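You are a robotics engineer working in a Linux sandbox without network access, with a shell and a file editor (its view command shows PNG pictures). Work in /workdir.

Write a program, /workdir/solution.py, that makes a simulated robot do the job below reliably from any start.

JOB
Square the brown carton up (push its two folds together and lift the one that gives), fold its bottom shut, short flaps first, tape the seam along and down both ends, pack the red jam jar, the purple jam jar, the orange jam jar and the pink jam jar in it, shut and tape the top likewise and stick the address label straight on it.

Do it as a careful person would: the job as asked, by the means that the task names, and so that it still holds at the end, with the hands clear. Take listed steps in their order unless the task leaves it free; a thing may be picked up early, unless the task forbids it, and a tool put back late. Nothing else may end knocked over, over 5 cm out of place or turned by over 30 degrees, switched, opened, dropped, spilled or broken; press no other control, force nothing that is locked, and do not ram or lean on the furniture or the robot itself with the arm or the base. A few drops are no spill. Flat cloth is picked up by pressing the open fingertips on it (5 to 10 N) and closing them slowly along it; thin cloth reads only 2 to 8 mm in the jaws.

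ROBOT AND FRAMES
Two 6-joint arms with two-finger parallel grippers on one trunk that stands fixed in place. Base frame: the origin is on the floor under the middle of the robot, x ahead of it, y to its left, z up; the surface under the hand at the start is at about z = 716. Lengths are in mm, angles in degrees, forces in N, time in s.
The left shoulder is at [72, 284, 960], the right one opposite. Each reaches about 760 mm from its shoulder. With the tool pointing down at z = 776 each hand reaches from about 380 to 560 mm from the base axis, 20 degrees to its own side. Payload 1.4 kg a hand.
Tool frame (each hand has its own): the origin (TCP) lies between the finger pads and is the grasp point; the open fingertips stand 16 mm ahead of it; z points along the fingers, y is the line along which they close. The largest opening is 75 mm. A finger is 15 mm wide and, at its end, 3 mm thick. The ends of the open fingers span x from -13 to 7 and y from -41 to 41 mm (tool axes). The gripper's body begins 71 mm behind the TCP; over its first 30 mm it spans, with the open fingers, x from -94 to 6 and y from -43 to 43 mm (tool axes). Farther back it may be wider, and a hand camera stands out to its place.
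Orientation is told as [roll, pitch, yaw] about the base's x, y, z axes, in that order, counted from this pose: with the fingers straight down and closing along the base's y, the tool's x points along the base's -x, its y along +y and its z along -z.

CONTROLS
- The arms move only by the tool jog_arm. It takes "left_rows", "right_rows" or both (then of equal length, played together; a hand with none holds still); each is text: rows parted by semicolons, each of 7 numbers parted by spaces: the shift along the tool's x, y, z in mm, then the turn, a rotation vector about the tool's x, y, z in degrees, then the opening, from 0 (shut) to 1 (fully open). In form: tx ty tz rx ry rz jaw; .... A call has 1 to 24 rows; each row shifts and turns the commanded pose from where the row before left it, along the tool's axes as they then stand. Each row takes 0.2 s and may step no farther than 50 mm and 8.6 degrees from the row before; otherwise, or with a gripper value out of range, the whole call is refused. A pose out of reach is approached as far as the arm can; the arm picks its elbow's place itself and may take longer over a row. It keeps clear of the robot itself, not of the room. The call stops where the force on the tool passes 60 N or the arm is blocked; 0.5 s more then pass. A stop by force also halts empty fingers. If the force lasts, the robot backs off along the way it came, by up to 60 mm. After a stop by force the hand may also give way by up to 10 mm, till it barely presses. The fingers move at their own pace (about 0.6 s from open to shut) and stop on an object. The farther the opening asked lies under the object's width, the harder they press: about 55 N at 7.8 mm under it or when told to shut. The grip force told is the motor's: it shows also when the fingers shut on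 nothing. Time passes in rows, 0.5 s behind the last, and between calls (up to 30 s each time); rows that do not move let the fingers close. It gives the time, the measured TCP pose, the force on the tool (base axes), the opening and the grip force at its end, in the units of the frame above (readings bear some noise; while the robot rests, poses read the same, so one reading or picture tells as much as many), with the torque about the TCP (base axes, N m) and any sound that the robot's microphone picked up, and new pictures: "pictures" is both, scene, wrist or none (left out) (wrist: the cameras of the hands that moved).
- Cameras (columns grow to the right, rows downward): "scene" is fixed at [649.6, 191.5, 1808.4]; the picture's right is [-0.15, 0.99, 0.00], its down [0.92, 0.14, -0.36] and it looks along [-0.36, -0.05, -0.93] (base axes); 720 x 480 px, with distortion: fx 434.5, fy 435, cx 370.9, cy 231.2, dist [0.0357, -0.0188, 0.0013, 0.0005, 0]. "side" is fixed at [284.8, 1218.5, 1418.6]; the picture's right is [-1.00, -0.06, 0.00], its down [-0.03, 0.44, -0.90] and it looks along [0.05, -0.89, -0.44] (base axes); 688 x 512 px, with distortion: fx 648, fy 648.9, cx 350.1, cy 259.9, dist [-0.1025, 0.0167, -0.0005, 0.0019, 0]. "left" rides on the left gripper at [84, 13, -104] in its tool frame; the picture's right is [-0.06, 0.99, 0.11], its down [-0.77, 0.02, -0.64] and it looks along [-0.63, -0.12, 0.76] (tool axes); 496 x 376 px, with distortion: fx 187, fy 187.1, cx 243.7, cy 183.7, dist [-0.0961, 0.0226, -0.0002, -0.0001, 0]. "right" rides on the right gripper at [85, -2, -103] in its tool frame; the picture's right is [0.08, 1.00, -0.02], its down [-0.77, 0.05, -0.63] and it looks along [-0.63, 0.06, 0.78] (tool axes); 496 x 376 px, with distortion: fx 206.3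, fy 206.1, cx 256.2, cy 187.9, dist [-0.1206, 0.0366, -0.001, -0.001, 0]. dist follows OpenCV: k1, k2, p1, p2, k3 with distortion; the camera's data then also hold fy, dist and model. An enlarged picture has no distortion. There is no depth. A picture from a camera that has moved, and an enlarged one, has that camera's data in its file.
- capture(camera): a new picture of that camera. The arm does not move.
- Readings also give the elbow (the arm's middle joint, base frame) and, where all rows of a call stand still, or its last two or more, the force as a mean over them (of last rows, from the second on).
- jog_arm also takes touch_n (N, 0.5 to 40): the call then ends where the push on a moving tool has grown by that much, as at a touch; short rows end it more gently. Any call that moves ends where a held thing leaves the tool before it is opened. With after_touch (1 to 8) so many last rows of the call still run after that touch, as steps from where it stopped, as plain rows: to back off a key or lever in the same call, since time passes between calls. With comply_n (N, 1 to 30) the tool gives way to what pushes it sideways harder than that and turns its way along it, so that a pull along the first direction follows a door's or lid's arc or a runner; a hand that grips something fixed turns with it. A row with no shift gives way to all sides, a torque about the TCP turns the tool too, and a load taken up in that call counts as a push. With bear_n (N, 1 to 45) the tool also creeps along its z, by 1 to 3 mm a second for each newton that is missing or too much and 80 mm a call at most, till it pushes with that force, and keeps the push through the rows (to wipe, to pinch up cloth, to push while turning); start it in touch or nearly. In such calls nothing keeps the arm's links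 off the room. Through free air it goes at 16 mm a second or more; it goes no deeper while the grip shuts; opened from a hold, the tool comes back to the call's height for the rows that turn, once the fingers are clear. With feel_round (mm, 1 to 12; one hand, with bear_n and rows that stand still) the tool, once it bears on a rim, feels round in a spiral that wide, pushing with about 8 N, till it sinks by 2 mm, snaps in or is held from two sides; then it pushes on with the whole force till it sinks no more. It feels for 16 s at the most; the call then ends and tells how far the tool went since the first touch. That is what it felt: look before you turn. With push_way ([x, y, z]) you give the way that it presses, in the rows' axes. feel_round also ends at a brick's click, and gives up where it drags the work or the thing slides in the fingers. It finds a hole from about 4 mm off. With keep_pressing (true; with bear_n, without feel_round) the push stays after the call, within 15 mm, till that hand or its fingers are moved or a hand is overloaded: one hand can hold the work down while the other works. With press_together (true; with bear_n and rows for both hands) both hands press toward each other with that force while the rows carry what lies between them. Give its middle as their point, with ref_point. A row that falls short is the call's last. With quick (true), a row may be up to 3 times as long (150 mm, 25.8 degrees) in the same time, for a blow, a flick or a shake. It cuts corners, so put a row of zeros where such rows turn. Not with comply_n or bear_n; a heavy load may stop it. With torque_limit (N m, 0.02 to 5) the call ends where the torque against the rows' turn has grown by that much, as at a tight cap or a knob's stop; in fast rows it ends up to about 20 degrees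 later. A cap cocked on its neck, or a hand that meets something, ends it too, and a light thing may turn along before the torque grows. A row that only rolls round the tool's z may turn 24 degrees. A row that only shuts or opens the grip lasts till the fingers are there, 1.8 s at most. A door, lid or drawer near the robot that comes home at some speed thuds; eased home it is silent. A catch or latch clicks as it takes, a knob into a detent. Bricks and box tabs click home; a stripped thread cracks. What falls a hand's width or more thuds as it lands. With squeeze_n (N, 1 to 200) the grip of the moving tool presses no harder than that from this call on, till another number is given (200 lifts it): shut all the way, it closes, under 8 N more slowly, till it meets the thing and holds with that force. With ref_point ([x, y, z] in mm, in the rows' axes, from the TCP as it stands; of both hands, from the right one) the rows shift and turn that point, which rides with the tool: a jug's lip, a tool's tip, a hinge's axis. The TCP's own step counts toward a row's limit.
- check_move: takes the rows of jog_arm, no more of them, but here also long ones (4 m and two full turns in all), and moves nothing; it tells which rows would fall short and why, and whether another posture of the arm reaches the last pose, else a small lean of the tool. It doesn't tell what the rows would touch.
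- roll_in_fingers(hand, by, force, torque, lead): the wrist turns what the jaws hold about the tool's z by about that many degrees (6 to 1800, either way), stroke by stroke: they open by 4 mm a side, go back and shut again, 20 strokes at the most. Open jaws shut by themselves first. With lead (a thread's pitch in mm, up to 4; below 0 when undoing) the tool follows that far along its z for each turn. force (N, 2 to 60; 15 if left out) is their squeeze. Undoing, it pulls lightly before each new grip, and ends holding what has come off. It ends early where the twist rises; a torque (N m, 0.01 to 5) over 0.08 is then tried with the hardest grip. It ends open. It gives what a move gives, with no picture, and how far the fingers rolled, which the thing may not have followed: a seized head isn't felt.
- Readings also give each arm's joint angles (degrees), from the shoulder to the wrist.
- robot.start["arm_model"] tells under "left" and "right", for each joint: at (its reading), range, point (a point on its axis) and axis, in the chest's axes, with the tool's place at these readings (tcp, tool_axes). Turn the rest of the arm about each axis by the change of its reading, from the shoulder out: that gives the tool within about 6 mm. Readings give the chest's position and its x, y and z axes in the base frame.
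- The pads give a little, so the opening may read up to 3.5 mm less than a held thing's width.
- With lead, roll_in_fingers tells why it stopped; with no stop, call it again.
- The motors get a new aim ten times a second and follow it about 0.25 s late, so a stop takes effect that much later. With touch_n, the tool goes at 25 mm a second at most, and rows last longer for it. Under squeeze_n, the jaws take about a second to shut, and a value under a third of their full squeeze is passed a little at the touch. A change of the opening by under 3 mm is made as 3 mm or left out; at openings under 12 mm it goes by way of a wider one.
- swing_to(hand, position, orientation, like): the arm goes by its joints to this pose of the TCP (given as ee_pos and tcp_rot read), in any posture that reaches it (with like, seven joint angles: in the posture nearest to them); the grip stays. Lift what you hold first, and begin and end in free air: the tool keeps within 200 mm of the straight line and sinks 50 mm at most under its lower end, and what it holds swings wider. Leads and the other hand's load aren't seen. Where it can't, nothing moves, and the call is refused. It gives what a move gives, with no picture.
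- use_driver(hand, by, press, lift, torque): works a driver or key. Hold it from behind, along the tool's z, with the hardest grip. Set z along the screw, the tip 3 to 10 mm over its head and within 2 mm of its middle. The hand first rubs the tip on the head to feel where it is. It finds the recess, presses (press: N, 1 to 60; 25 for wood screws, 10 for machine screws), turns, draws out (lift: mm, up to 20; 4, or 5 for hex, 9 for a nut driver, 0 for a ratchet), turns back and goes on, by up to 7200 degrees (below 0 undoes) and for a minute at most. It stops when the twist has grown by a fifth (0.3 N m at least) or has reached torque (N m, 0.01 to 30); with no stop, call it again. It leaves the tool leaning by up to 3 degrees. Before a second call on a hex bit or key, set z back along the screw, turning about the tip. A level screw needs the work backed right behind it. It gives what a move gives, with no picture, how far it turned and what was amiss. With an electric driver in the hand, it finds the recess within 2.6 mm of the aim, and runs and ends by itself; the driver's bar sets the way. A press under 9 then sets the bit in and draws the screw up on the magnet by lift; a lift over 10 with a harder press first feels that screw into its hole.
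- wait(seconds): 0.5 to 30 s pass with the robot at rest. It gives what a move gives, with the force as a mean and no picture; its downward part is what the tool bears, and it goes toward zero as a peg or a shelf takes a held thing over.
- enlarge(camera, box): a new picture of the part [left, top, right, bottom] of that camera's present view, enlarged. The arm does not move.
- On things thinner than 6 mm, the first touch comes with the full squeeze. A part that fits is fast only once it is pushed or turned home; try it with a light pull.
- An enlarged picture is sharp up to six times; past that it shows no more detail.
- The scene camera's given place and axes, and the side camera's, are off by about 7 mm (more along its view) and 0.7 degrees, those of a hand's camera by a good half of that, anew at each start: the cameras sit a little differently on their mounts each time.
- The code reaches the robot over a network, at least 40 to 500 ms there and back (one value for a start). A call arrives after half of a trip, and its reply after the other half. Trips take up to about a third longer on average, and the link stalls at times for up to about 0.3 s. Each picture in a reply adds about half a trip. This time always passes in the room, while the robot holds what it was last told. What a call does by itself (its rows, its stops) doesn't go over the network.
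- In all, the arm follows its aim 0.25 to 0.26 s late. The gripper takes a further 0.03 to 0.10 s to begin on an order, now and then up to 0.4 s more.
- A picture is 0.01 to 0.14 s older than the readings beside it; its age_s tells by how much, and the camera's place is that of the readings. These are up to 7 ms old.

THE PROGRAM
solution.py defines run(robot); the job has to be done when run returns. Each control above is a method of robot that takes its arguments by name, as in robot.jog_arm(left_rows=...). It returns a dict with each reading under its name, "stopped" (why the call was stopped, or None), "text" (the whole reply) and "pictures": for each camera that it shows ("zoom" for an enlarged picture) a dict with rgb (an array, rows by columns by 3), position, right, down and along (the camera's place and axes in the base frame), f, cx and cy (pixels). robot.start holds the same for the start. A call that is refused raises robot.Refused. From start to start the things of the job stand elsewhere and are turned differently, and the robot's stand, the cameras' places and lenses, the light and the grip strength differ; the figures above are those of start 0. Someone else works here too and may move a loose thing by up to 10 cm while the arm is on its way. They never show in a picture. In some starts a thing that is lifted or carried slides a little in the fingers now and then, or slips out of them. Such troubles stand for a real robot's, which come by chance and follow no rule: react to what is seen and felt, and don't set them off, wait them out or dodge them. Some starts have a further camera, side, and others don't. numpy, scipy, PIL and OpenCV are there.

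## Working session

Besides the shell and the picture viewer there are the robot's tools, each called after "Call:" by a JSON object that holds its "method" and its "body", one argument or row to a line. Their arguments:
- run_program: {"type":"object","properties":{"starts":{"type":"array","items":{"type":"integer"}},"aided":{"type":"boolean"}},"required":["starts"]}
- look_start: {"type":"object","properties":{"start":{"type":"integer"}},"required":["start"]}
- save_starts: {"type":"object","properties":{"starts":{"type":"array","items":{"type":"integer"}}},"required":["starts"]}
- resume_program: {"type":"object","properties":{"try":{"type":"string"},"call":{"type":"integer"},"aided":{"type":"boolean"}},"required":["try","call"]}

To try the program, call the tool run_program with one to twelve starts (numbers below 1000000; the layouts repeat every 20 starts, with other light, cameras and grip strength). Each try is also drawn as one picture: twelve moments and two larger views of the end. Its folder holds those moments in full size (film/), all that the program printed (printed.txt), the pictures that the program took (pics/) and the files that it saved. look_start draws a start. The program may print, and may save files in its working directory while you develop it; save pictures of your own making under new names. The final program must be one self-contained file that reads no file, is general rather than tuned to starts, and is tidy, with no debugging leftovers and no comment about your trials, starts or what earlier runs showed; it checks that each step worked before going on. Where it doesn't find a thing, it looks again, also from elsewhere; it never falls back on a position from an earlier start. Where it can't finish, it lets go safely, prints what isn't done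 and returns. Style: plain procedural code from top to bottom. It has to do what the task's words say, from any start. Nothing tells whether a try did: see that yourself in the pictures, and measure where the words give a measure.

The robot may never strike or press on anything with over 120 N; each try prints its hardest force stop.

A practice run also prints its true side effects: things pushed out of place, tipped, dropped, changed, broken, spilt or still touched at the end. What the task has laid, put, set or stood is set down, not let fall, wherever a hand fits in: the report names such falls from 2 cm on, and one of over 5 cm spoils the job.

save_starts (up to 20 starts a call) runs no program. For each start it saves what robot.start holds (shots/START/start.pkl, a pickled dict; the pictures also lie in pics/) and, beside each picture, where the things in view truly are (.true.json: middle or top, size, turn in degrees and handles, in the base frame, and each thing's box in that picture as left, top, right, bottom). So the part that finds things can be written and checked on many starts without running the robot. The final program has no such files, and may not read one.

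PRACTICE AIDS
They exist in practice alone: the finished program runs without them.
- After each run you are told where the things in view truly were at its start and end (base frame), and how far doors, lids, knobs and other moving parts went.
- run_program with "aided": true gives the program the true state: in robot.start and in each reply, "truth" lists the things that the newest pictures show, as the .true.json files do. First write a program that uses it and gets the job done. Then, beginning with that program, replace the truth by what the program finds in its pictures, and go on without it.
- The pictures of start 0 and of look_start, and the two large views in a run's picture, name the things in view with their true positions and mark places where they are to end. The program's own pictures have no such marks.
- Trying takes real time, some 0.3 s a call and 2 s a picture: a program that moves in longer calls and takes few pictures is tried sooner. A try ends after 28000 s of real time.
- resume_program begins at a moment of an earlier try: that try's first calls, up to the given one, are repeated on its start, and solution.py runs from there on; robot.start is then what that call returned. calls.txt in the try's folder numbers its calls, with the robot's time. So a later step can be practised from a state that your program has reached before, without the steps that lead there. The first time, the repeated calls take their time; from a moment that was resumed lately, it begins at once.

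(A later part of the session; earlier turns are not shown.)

```bash
cd /workdir && ls && wc src/*.py dev/*.py && cat mk && cat dev/l dev/rs dev/dr
```

```text
__pycache__
dev
mk
out
pics
runs
shots
solution.py
src
start0
v
   195   1136   7273 src/a_arm.py
   274   1613  12672 src/b_motion.py
   424   2878  21079 src/c_vision.py
   154   1086   8621 src/d_survey.py
   137    831   5854 src/e_plan.py
   160   1016   8119 src/f_square.py
   220   1498  11395 src/g_fold.py
   181   1259   9694 src/h_tape.py
    98    642   5131 src/i_pack.py
   107    709   5460 src/j_label.py
    90    339   3330 src/k_job.py
    40    156   2160 dev/aid.py
    11     26    591 dev/beam.py
    18     55   1426 dev/c1.py
     9     41    592 dev/cals.py
    32    105   1557 dev/coll.py
    12     23    303 dev/d1.py
    45    183   1577 dev/d2.py
    15     33    415 dev/d3.py
   104    537   4180 dev/devlib.py
   231   1407  10578 dev/devlib2.py
    46    166   2417 dev/dry.py
    32    111   1708 dev/dry2.py
    36     65   1728 dev/e1.py
    17     32    878 dev/e10.py
    18     19    660 dev/e11.py
    18     47    873 dev/e12.py
    15     19    532 dev/e13.py
    24     43   1123 dev/e14.py
    36     56   1358 dev/e15.py
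    36     66   1679 dev/e2.py
    14     31    742 dev/e20.py
    32     63   1663 dev/e21.py
    26     65   1314 dev/e3.py
    28     55   1356 dev/e4.py
    24     41   1106 dev/e5.py
    26     74   1534 dev/e6.py
    34    102   1956 dev/e7.py
    22     50   1350 dev/e8.py
    13     46    704 dev/e9.py
    10     42    568 dev/ed.py
    20     66   1399 dev/f1.py
    15     36   1126 dev/f2.py
    16     59   1142 dev/f3.py
    31     86   1654 dev/fit1.py
    18     58   1071 dev/fit2.py
    15     42   1078 dev/fit3.py
    32    153   2434 dev/fit4.py
    41    175   2902 dev/fit5.py
    22     57    919 dev/fr.py
     8     46    539 dev/g.py
    12     43    500 dev/geo.py
    18     55   1003 dev/grid.py
    14     43    877 dev/gun0.py
    10     43    619 dev/j1.py
   249   1594  10318 dev/lib.py
    12     39    529 dev/m.py
    35    126   1799 dev/maps.py
    12     36    528 dev/mont.py
    38    151   2443 dev/off.py
    24     67   1096 dev/s1.py
    37    143   2050 dev/s2.py
    19     53    906 dev/s3.py
    12     60    950 dev/s4.py
    13     59    923 dev/s5.py
    22     62    892 dev/s6.py
    22    102   1385 dev/s7.py
   302   2260  13769 dev/steps.py
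    17     40    759 dev/stiff.py
    14     59    796 dev/t0.py
     8     18    277 dev/t1.py
    16     73   1053 dev/t2.py
    23     69   1264 dev/t3.py
    13     36    972 dev/t4.py
    19     87   1475 dev/t5.py
     9     40    542 dev/t6.py
    14     78   1029 dev/t7.py
     7     43    542 dev/tl.py
    10     41    476 dev/tr.py
    10     45    719 dev/trg.py
    15     65    833 dev/v.py
  4308  23174 212844 total
#!/bin/bash
cd /workdir; cat src/[a-y]_*.py dev/devlib2.py "$@" > solution.py; python3 -m py_compile solution.py
#!/bin/bash
# usage: l run from starts...
r=$1; f=$2; shift; shift
for s in "$@"; do echo "== $s"; awk -v f=$f '{n=substr($1,2)+0} n>=f' /workdir/runs/${r}_start$s/log.txt | grep -v -E "sight|calib|lid " | cut -c1-230 | sed 's/ t-\?0 r-\?0//g; s/-0\([,) ]\)/0\1/g; s/nan/_/g; s/ t90 r-\?0//'; done
#!/bin/bash
# usage: rs RUN/START CALL "statements"
cd /workdir
python3 - "$@" <<'P'
import sys
r,c,st=sys.argv[1:4]
body="\n".join("        "+l for l in st.split("\n"))
open('/tmp/drv.py','w').write(f'''

def run(robot):
    robot = begin(robot, ({r.replace("/","_start")!r}, {c}))
    try:
{body}
    except Trouble as t:
        log("TROUBLE", t)
    print("calls", DEV["n"], "real", round(time.time() - DEV["t0"]))
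''')
P
./mk dev/d2.py /tmp/drv.py
#!/bin/bash
cd /workdir
(python3 dev/dry2.py "$(cat $1)" "range(0,10)" > /tmp/o1 2>&1 &  python3 dev/dry2.py "$(cat $1)" "range(10,20)" > /tmp/o2 2>&1; wait); cat /tmp/o1 /tmp/o2 | cut -c1-${2:-400}
```

```bash
cd /workdir && cat src/a_arm.py src/b_motion.py
```

```text
"""Squares up a carton, tapes its bottom, packs four jam jars, tapes its top and sticks the label on."""
import itertools
import math
import re

import cv2
import numpy as np
from scipy.optimize import least_squares
from scipy.spatial.transform import Rotation

HANDS = ("left", "right")
X, Y, UP = np.eye(3)
S = {}      # what is known of the robot and the work


class Trouble(Exception):
    """A step that could not be done."""


# ---------------------------------------------------------------- geometry

def vec(*parts):
    return np.array(parts, float)


def norm(v):
    return np.linalg.norm(v, axis=-1)


def unit(v):
    return v / np.maximum(norm(v), 1e-9)[..., None]


def sin(angle):
    return np.sin(np.radians(angle))


def cos(angle):
    return np.cos(np.radians(angle))


def atan(y, x):
    return np.degrees(np.arctan2(y, x))


def wrap(angle, period=360.0):
    return (angle + period / 2) % period - period / 2


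def rotvec(R):
    return np.degrees(cv2.Rodrigues(R)[0].ravel())


def from_rotvec(v):
    return cv2.Rodrigues(np.radians(v))[0]


def turn(axis, angle):
    return from_rotvec(unit(axis) * angle)


def about(k, angles):
    """Rotations about the k-th axis, one for each angle."""
    R = np.zeros(np.shape(angles) + (3, 3))
    i, j, c, s = (k + 1) % 3, (k + 2) % 3, cos(angles), sin(angles)
    R[..., k, k], R[..., i, i], R[..., j, j], R[..., j, i], R[..., i, j] = 1, c, c, s, -s
    return R


def axes(z, x):
    """Tool axes with the fingers along z and the tool's x nearest to the given way."""
    z = unit(z)
    x = unit(x - z * (x @ z))
    return np.column_stack([x, np.cross(z, x), z])


def lean(way, angle, x):
    """Tool axes with the fingers turned by an angle from straight down toward a level way."""
    return axes(unit(way) * sin(angle) - UP * cos(angle), x)


def box_gap(spheres, middle, A, half):
    """The least distance from balls (x, y, z, radius) to a box."""
    d = np.abs((spheres[..., :3] - middle) @ A) - half
    return (norm(np.maximum(d, 0)) + np.minimum(d.max(axis=-1), 0) - spheres[..., 3]).min(axis=-1)


def balls_gap(one, other):
    one, other = one[..., :, None, :], other[..., None, :, :]
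    return (norm(one[..., :3] - other[..., :3]) - one[..., 3] - other[..., 3]).min(axis=(-1, -2))


# ---------------------------------------------------------------- the arms

DOWN_POSE = np.diag([-1.0, 1.0, -1.0])
BASE = {"left": vec(60, 300, 960), "right": vec(60, -300, 960)}
LOWEST, HIGHEST = vec(-140, -88, 16, -88, 2, -118), vec(140, 118, 175, 88, 178, 118)
SPRINGS = vec(80, 80, 80, 10, 10, 10)       # N m for a radian that a joint gives
FINGERTIP = vec(0, 0, 16)
BEAM = (vec(30, 0, 862), vec(140, 410, 32))
EMPTY = (np.zeros((0, 4)), 0 * UP, FINGERTIP)       # a hand's load: its balls, the force that bears it, and where
HAND_BALLS = np.array([(0, 0, 4, 10), (-10, 0, -20, 18), (-16, 0, -46, 23), (-48, 0, -44, 22), (-78, 0, -56, 22),
                       (-12, 26, -75, 19), (-12, -26, -75, 19), (-76, 26, -75, 19), (-76, -26, -75, 19),
                       (-44, 0, -105, 32), (-44, 0, -140, 31), (-44, 0, -172, 31),
                       (25, 0, -118, 10), (55, 0, -118, 10), (91, 0, -116, 22)], float)


def other(hand):
    return HANDS[hand == "left"]


def joints(hand, p, R):
    """Joint angles for a tool pose; out of reach, the elbow is told beyond its limit."""
    origin, tilt = S["base"][hand]
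    w = (p - 166.3 * R[..., 2] - 44 * R[..., 0] - origin) @ tilt
    swivel = atan(w[..., 1], w[..., 0])
    A = about(2, -swivel) @ tilt.T @ R
    pitch = atan(-A[..., 0, 2], -A[..., 2, 2])
    side = np.degrees(np.arcsin(np.clip(A[..., 1, 2], -1, 1)))
    B = DOWN_POSE @ about(0, -side) @ about(1, -pitch) @ A
    r, h = np.hypot(w[..., 0], w[..., 1]) - 20 + 74 * sin(pitch), w[..., 2] + 74 * cos(pitch)
    d = np.hypot(r, h)
    bend = np.degrees(np.arccos(np.clip((d * d - 264 ** 2 - 252.24 ** 2) / (2 * 264 * 252.24), -1, 1)))
    shoulder = atan(r, h) - atan(252.24 * sin(bend), 264 + 252.24 * cos(bend))
    elbow = bend + 13.76 - np.maximum(d - 516.24, 0) / 4
    return np.stack([swivel, shoulder, elbow, 180 + pitch - shoulder - elbow, 90 - side, atan(B[..., 1, 0], B[..., 0, 0])], axis=-1)


def links(hand, q):
    """The elbow, the forearm's end, the wrist with its axes, and the tool's pose."""
    origin, tilt = S["base"][hand]
    swivel = tilt @ about(2, q[..., 0])
    elbow = origin + 20 * swivel[..., 0] + 264 * (swivel @ about(1, q[..., 1]))[..., 2]
    knuckle = elbow + 252.24 * (swivel @ about(1, q[..., 1] + q[..., 2] - 13.76))[..., 2]
    A = swivel @ about(1, q[..., 1] + q[..., 2] + q[..., 3] - 180)
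    wrist = knuckle - 74 * A[..., 2]
    R = A @ about(0, 90 - q[..., 4]) @ DOWN_POSE @ about(2, q[..., 5])
    return elbow, knuckle, wrist, A, wrist + 166.3 * R[..., 2] + 44 * R[..., 0], R


def forward(hand, q):
    return links(hand, q)[4:]


def margin(q):
    """Degrees left to the nearest joint limit."""
    return np.minimum(q - LOWEST, HIGHEST - q).min(axis=-1)


def balls(hand, q, jaw=0.0):
    """Balls (x, y, z, radius) that cover a hand, what it holds, and its arm."""
    elbow, knuckle, wrist, A, p, R = links(hand, q)
    spread = vec(0, 37 * jaw, 0, 0)
    local = np.vstack([HAND_BALLS[:4] + spread, HAND_BALLS[:4] - spread, HAND_BALLS[4:], S["load"][hand][0]])
    arm = [wrist + 62 * A[..., 0], wrist + 45 * A[..., 0] + 50 * A[..., 2]]
    arm += [knuckle + t * (elbow - knuckle) for t in np.linspace(0, 1, 6)] + [elbow + t * (BASE[hand] - elbow) for t in (0.2, 0.4, 0.6, 0.8)]
    middles = np.concatenate([p[..., None, :] + local[:, :3] @ np.swapaxes(R, -1, -2), np.stack(arm, axis=-2)], axis=-2)
    radii = np.r_[local[:, 3], 36, 32, 40, 36, 36, 36, 42, 55, 42, 38, 38, 38]
    return np.concatenate([middles, np.broadcast_to(radii[:, None], middles.shape[:-1] + (1,))], axis=-1)


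def jacobian(hand, q, at):
    """Metres for a radian that a point of the tool moves with each joint."""
    p, R = forward(hand, q[..., None, :] + 0.01 * np.eye(7, 6))
    point = p + R @ at
    return (point[..., :6, :] - point[..., 6:, :]) / 1000 / math.radians(0.01)


def give(hand, q, push, at):
    """By how much the soft joints give when a point of the tool pushes with a force."""
    return np.degrees(jacobian(hand, q, at) @ push / SPRINGS)


def misread(hand, q):
    """By how much the joints' true angles differ from the motors': an offset, and the play that the arm's weight takes up."""
    _, knuckle, wrist, A, p, R = links(hand, q)
    palm = p + R @ vec(-36, 0, -100)
    levers = [(np.cross(UP, palm - hinge) * axis).sum(axis=-1) for hinge, axis in ((knuckle, A[..., 1]), (wrist, -A[..., 0]), (wrist, R[..., 2]))]
    return S["offsets"][hand] + 0.25 * np.tanh(np.stack(levers, axis=-1) / vec(10, 12, 6)) @ np.eye(6)[3:]


def rectified(hand, p, R):
    """A pose told by the robot, moved along with the arm's true base."""
    origin, tilt = S["base"][hand]
    return origin + tilt @ (p - BASE[hand]), tilt @ R


def motor_angles(hand):
    R = Rotation.from_euler("xyz", S["reading"][hand + "_tcp_rot"], degrees=True).as_matrix() @ DOWN_POSE
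    return joints(hand, *rectified(hand, vec(*S["reading"][hand + "_ee_pos"]), R))


def posture(hand):
    q = motor_angles(hand)
    return q + misread(hand, q)


def pose(hand):
    return forward(hand, posture(hand))


def fingertip(hand, at=FINGERTIP):
    p, R = pose(hand)
    return p + R @ at


def opening(hand):
    return S["reading"][hand + "_finger_gap"]


def felt(hand, at=FINGERTIP):
    """The force with which a point of the tool pushes, from how far the joints give."""
    q = posture(hand)
    return np.linalg.lstsq(jacobian(hand, q, at) / SPRINGS[:, None], np.radians(S["aim"][hand][:6] - q), rcond=None)[0]


# ---------------------------------------------------------------- moving

def strides(hand, track, step, degrees):
    """How many rows each piece of a track of joint angles needs."""
    p, R = forward(hand, track[:, :6])
    turned = np.degrees(np.arccos(np.clip(((R[1:] * R[:-1]).sum(axis=(1, 2)) - 1) / 2, -1, 1)))
    return np.maximum(norm(np.diff(p, axis=0)) / step, turned / degrees)


def between(track, places):
    return np.column_stack([np.interp(places, range(len(track)), column) for column in track.T])


def allowance(hand, q):
    """What to add to true joint angles to have the motors' aims."""
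    return give(hand, q, *S["load"][hand][1:]) - misread(hand, q)


def play(robot, tracks, or_less=False, **options):
    """Plays tracks of true joint angles and openings."""
    for hand, track in tracks.items():
        track = np.vstack([S["aim"][hand], track])
        motors = np.clip(track[:, :6] + allowance(hand, track[:, :6]), LOWEST, HIGHEST)
        tracks[hand] = np.column_stack([np.vstack([S["sent"][hand], motors[1:]]), track])
    counts = np.ceil(np.max([strides(hand, track, 48, 8.3) for hand, track in tracks.items()], axis=0) + 1e-6)
    places = np.concatenate([i + np.arange(1, n + 1) / n for i, n in enumerate(counts)])
    check_tracks(tracks)  #DEV
    for part in np.array_split(places, math.ceil(len(places) / 24)):
        stop = send(robot, {hand: between(track, part) for hand, track in tracks.items()}, options)
        if stop and not or_less:
            raise Trouble(stop)
        if stop:
            return


def send(robot, tracks, options):
    """Makes one call and keeps count of where the motors were sent. Tells why it stopped, if it did."""
    rows = {}
    for hand, track in tracks.items():
        p, R = forward(hand, np.vstack([S["sent"][hand], track[:, :6]]))
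        steps = [(*(p[i + 1] - p[i]) @ R[i], *rotvec(R[i].T @ R[i + 1]), jaw) for i, jaw in enumerate(track[:, 12])]
        rows[hand + "_rows"] = ";".join(" ".join("%.4f" % number for number in step) for step in steps)
    S["reading"] = reply = robot.jog_arm(**rows, **options)
    S["heard"] += re.findall(r"\w+", reply.get("heard") or "")
    short = {hand: reply[key] for hand in HANDS for key in reply if key.startswith(hand + " hand out of reach")}
    stop = reply["stopped"] or " ".join(short.values())
    for hand, track in tracks.items():
        row = re.search(r"row (\d+)", stop)
        track = track[:max(int(row.group(1)), 1)] if row else track
        (a, b), (A, B) = forward(hand, np.vstack([S["sent"][hand], track[:, :6]])[-2:])
        S["sent"][hand], S["aim"][hand] = np.split(track[-1], [6])
        missing = re.search(r"short by ([\d.]+) mm and ([\d.]+)", short.get(hand, ""))
        if missing:
            length, angle = map(float, missing.groups())
            S["sent"][hand] = joints(hand, b + unit(a - b) * length, B @ turn(rotvec(B.T @ A), angle))
        if "measured one" in stop:
            S["sent"][hand] = motor_angles(hand)
        if stop:
            take_aim(hand, track[-1, 12])
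    after_call(reply)  #DEV
    return stop


def take_aim(hand, jaw):
    """Goes on from where the motors were last sent."""
    S["aim"][hand] = np.r_[S["sent"][hand] - allowance(hand, S["sent"][hand]), jaw]


def named(left, right):
    return {hand: part for hand, part in zip(HANDS, (left, right)) if part is not None}


def off_beam(hand, q, jaw):
    return box_gap(balls(hand, np.array([q, q + allowance(hand, q)]), jaw or 0.0), *beam(hand)).min(axis=0) / 2 - 1


def leaned_off(R, wanted):
    """Tool axes near R at which nothing that is wanted is below zero."""
    nudges = np.array([about(k, angle) for k, angle in ((0, 0.1), (1, 0.1), (2, 0.1), (2, 0))])
    for _ in range(40):
        lack = (np.minimum(wanted(nudges @ R), 0) ** 2).sum(axis=1)
        if lack[3] < 0.5:
            break
        R = turn(lack[3] - lack[:3], 1.0) @ R
    leaned(DEV["hand"], _)  #DEV
    return R


def state_of(hand, way):
    """Joint angles and opening for a waypoint (position, axes, opening); an opening of None stays as it is."""
    def solved(R):
        return np.clip(joints(hand, way[0] + (way[1] - R) @ FINGERTIP, R), LOWEST - 4, HIGHEST + 4)

    DEV["hand"] = hand  #DEV
    return np.r_[solved(leaned_off(way[1], lambda R: off_beam(hand, solved(R), way[2])[:, None])), S["aim"][hand][6] if way[2] is None else way[2]]


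def move(robot, left=None, right=None, step=15.0, degrees=6.0, **options):
    """Moves the hands together along straight lines through their waypoints."""
    ways = {hand: way if isinstance(way, list) else [way] for hand, way in named(left, right).items()}
    tracks = {hand: [S["aim"][hand]] for hand in ways}
    for i in range(max(map(len, ways.values()))):
        ends = {}
        for hand, way in ways.items():
            p, R, jaw = way[min(i, len(way) - 1)]
            ends[hand] = np.array([tracks[hand][-1], state_of(hand, (p, R, tracks[hand][-1][6] if jaw is None else jaw))])
        n = math.ceil(max(strides(hand, pair, step, degrees)[0] for hand, pair in ends.items()) + 1e-6)
        for hand, pair in ends.items():
            (a, b), (A, B) = forward(hand, pair[:, :6])
            tracks[hand] += [state_of(hand, (a + (b - a) * k, A @ from_rotvec(rotvec(A.T @ B) * k), pair[1, 6])) for k in np.arange(1, n + 1) / n]
    play(robot, {hand: track[1:] for hand, track in tracks.items()}, **options)


def grip(robot, left=None, right=None, **options):
    play(robot, {hand: [np.r_[S["aim"][hand][:6], jaw]] for hand, jaw in named(left, right).items()}, **options)


def beam(hand):
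    """A box round the robot's beam, both where it is and where an arm's control takes it to be."""
    shift = S["base"][hand][0] - BASE[hand] if hand else 0 * X
    return BEAM[0] + shift / 2, np.eye(3), BEAM[1] + np.abs(shift) / 2


def room(spheres, hand=None, but=()):
    """The distances from balls to the table, the robot's beam and each known thing."""
    boxes = [beam(hand)] + [box for name, parts in S["things"].items() if name not in but for box in parts]
    return np.array([(spheres[..., 2] - spheres[..., 3]).min(axis=-1) - S["table"]] + [box_gap(spheres, *box) for box in boxes])


def stays_clear(gaps, spheres, distance=22):
    """Whether a way keeps a good distance from everything, except near ends that lie closer."""
    gone = np.r_[0, np.cumsum(norm(np.diff(spheres[..., :3], axis=0)).max(axis=1))]
    asked = np.minimum(np.minimum(gaps[..., :1] + gone / 8, gaps[..., -1:] + (gone[-1] - gone) / 8) - 3, distance)
    return (gaps >= asked).all()


def route(hand, start, goal, beside=None, distance=22):
    """Postures between which the arm can swing freely from start to goal, or None."""
    jaw = max(start[6], goal[6])

    def gaps(spheres):
        return room(spheres, hand) if beside is None else np.vstack([room(spheres, hand), balls_gap(spheres, beside) - 15])

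    def free(a, b):
        spheres = balls(hand, np.linspace(a, b, 3 + int(np.abs(b - a).max() / 2))[:, :6], jaw)
        return stays_clear(gaps(spheres), spheres, distance)

    if free(start, goal):
        return np.array([start, goal])
    chance = np.random.default_rng(0)
    nodes = start + (goal - start) * chance.uniform(-0.3, 1.3, (500, 1)).clip(0, 1)
    nodes[:, :6] += chance.normal(size=(500, 6)) * chance.uniform(3, 35, (500, 1))
    p, R = forward(hand, np.array([start, goal])[:, :6])
    nodes[:8, :6] = np.vstack([joints(hand, p + UP * rise, R) for rise in (40, 80, 130, 200)])
    nodes[8:10, :6] = [(end[0], 10, 70, 60, 90, end[5]) for end in (start, goal)]
    kept = (margin(nodes[:, :6]) > 5) & (gaps(balls(hand, nodes[:, :6], jaw)).min(axis=0) > distance)
    nodes, plain = np.vstack([start, goal, nodes[kept][:200]]), 2 + kept[:10].sum()
    length = norm((nodes[:, None] - nodes)[..., :6] * vec(1.5, 1.5, 1.2, 1, 1, 0.7)) + 10
    length[:plain, :plain] *= 0.6
    cost, paths, offers = {0: 0.0}, {0: [0]}, np.full(length.shape, np.inf)
    offers[0, 2:] = (length[0] + 1.5 * length[1])[2:]
    for _ in range(1200):
        i, j = np.unravel_index(offers.argmin(), offers.shape)
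        if np.isinf(offers[i, j]):
            break
        offers[i, j] = np.inf
        if free(nodes[i], nodes[j]):
            cost[j], paths[j] = cost[i] + length[i, j], paths[i] + [j]
            if free(nodes[j], goal):
                return nodes[paths[j] + [1]]
            offers[j] = cost[j] + length[j] + 1.5 * length[1]
            offers[:, [1, *paths]] = np.inf
    return route(hand, start, goal, beside, distance - 12) if distance > 0 else None


def follow(robot, routes, step, **options):
    """Plays routes of equal length at an even pace."""
    spent = np.r_[0, np.cumsum(np.max([strides(h, r, step, 7.5) for h, r in routes.items()], axis=0) + 1e-6)]
    places = np.interp(np.linspace(0, spent[-1], 1 + math.ceil(spent[-1]))[1:], spent, range(len(spent)))
    play(robot, {hand: between(track, places) for hand, track in routes.items()}, **options)


def evenly(postures):
    gone = np.r_[0, np.cumsum(norm(np.diff(postures, axis=0)) + 1e-6)]
    return between(postures, np.interp(np.linspace(0, gone[-1], 120), gone, range(len(gone))))


def swing(robot, left=None, right=None, step=42.0, **options):
    """Takes the hands through free air to a waypoint each, round all known things and each other."""
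    goals = {hand: state_of(hand, way) for hand, way in named(left, right).items()}
    if len(goals) == 2:
        routes = {hand: route(hand, S["aim"][hand], goal) for hand, goal in goals.items()}
        if all(found is not None for found in routes.values()):
            routes = {hand: evenly(found) for hand, found in routes.items()}
            spheres = [balls(hand, track[:, :6], track[:, 6].max()) for hand, track in routes.items()]
            if stays_clear(balls_gap(*spheres) - 15, np.concatenate(spheres, axis=1)):
                return follow(robot, routes, step, **options)
    for order in (list(goals), list(goals)[::-1])[:len(goals)]:
        states, routes = dict(S["aim"]), {}
        for hand in order:
            still = states[other(hand)]
            routes[hand] = route(hand, states[hand], goals[hand], balls(other(hand), still[:6], still[6]))
            states[hand] = goals[hand]
        if all(found is not None for found in routes.values()):
            for hand in order:
                follow(robot, {hand: evenly(routes[hand])}, step, **options)
            return
    raise Trouble("no free way for the arm")


SPARE = vec(5, 5, 14, 6, 12, 4)


def slack(q):
    """For each joint, the degrees left to its limits beyond what is kept spare."""
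    return np.minimum(q - LOWEST - SPARE, HIGHEST - q - SPARE.clip(0, 8))


def tip(hand, point, R, jaw=None, push=0 * UP, at=FINGERTIP):
    """A waypoint that puts a point of the hand at a place, pushing with a force. The tool leans off R if the reach or the beam needs it."""
    def postures(R):
        q = joints(hand, point - R @ at, R)
        return q, q + give(hand, q, push, at)

    def wanted(R):
        q, asked = postures(R)
        return np.column_stack([slack(q), margin(asked + allowance(hand, asked)) - 2, off_beam(hand, asked, jaw) - 2])

    DEV["hand"] = hand  #DEV
    return (*forward(hand, postures(leaned_off(R, wanted))[1]), jaw)


def outward(hand, point):
    """Tool axes that lean away from the arm's base, the more the farther off a point is."""
    way = (point - BASE[hand]) * (1, 1, 0)
    return lean(way, np.interp(norm(way), (400, 600), (0, 30)), -way)


def aside(hand, jaw=None):
    """A waypoint beside the robot, out of the cameras' way."""
    return (*forward(hand, vec(80 if hand == "left" else -80, 0, 90, 65, 90, 0)), jaw)


def wake(robot):
    S.update(reading=robot.start, heard=[], things={}, table=718.0, aim={}, taken={})
    S["base"] = {hand: (BASE[hand], np.eye(3)) for hand in HANDS}
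    S["offsets"] = {hand: np.zeros(6) for hand in HANDS}
    S["mount"] = {camera: np.zeros(6) for camera in (*HANDS, "scene")}
    S["load"] = {hand: EMPTY for hand in HANDS}
    S["sent"] = {hand: motor_angles(hand) for hand in HANDS}
    S["tint"] = {}
    for hand in HANDS:
        take_aim(hand, min(opening(hand) / 75, 1.0))
```

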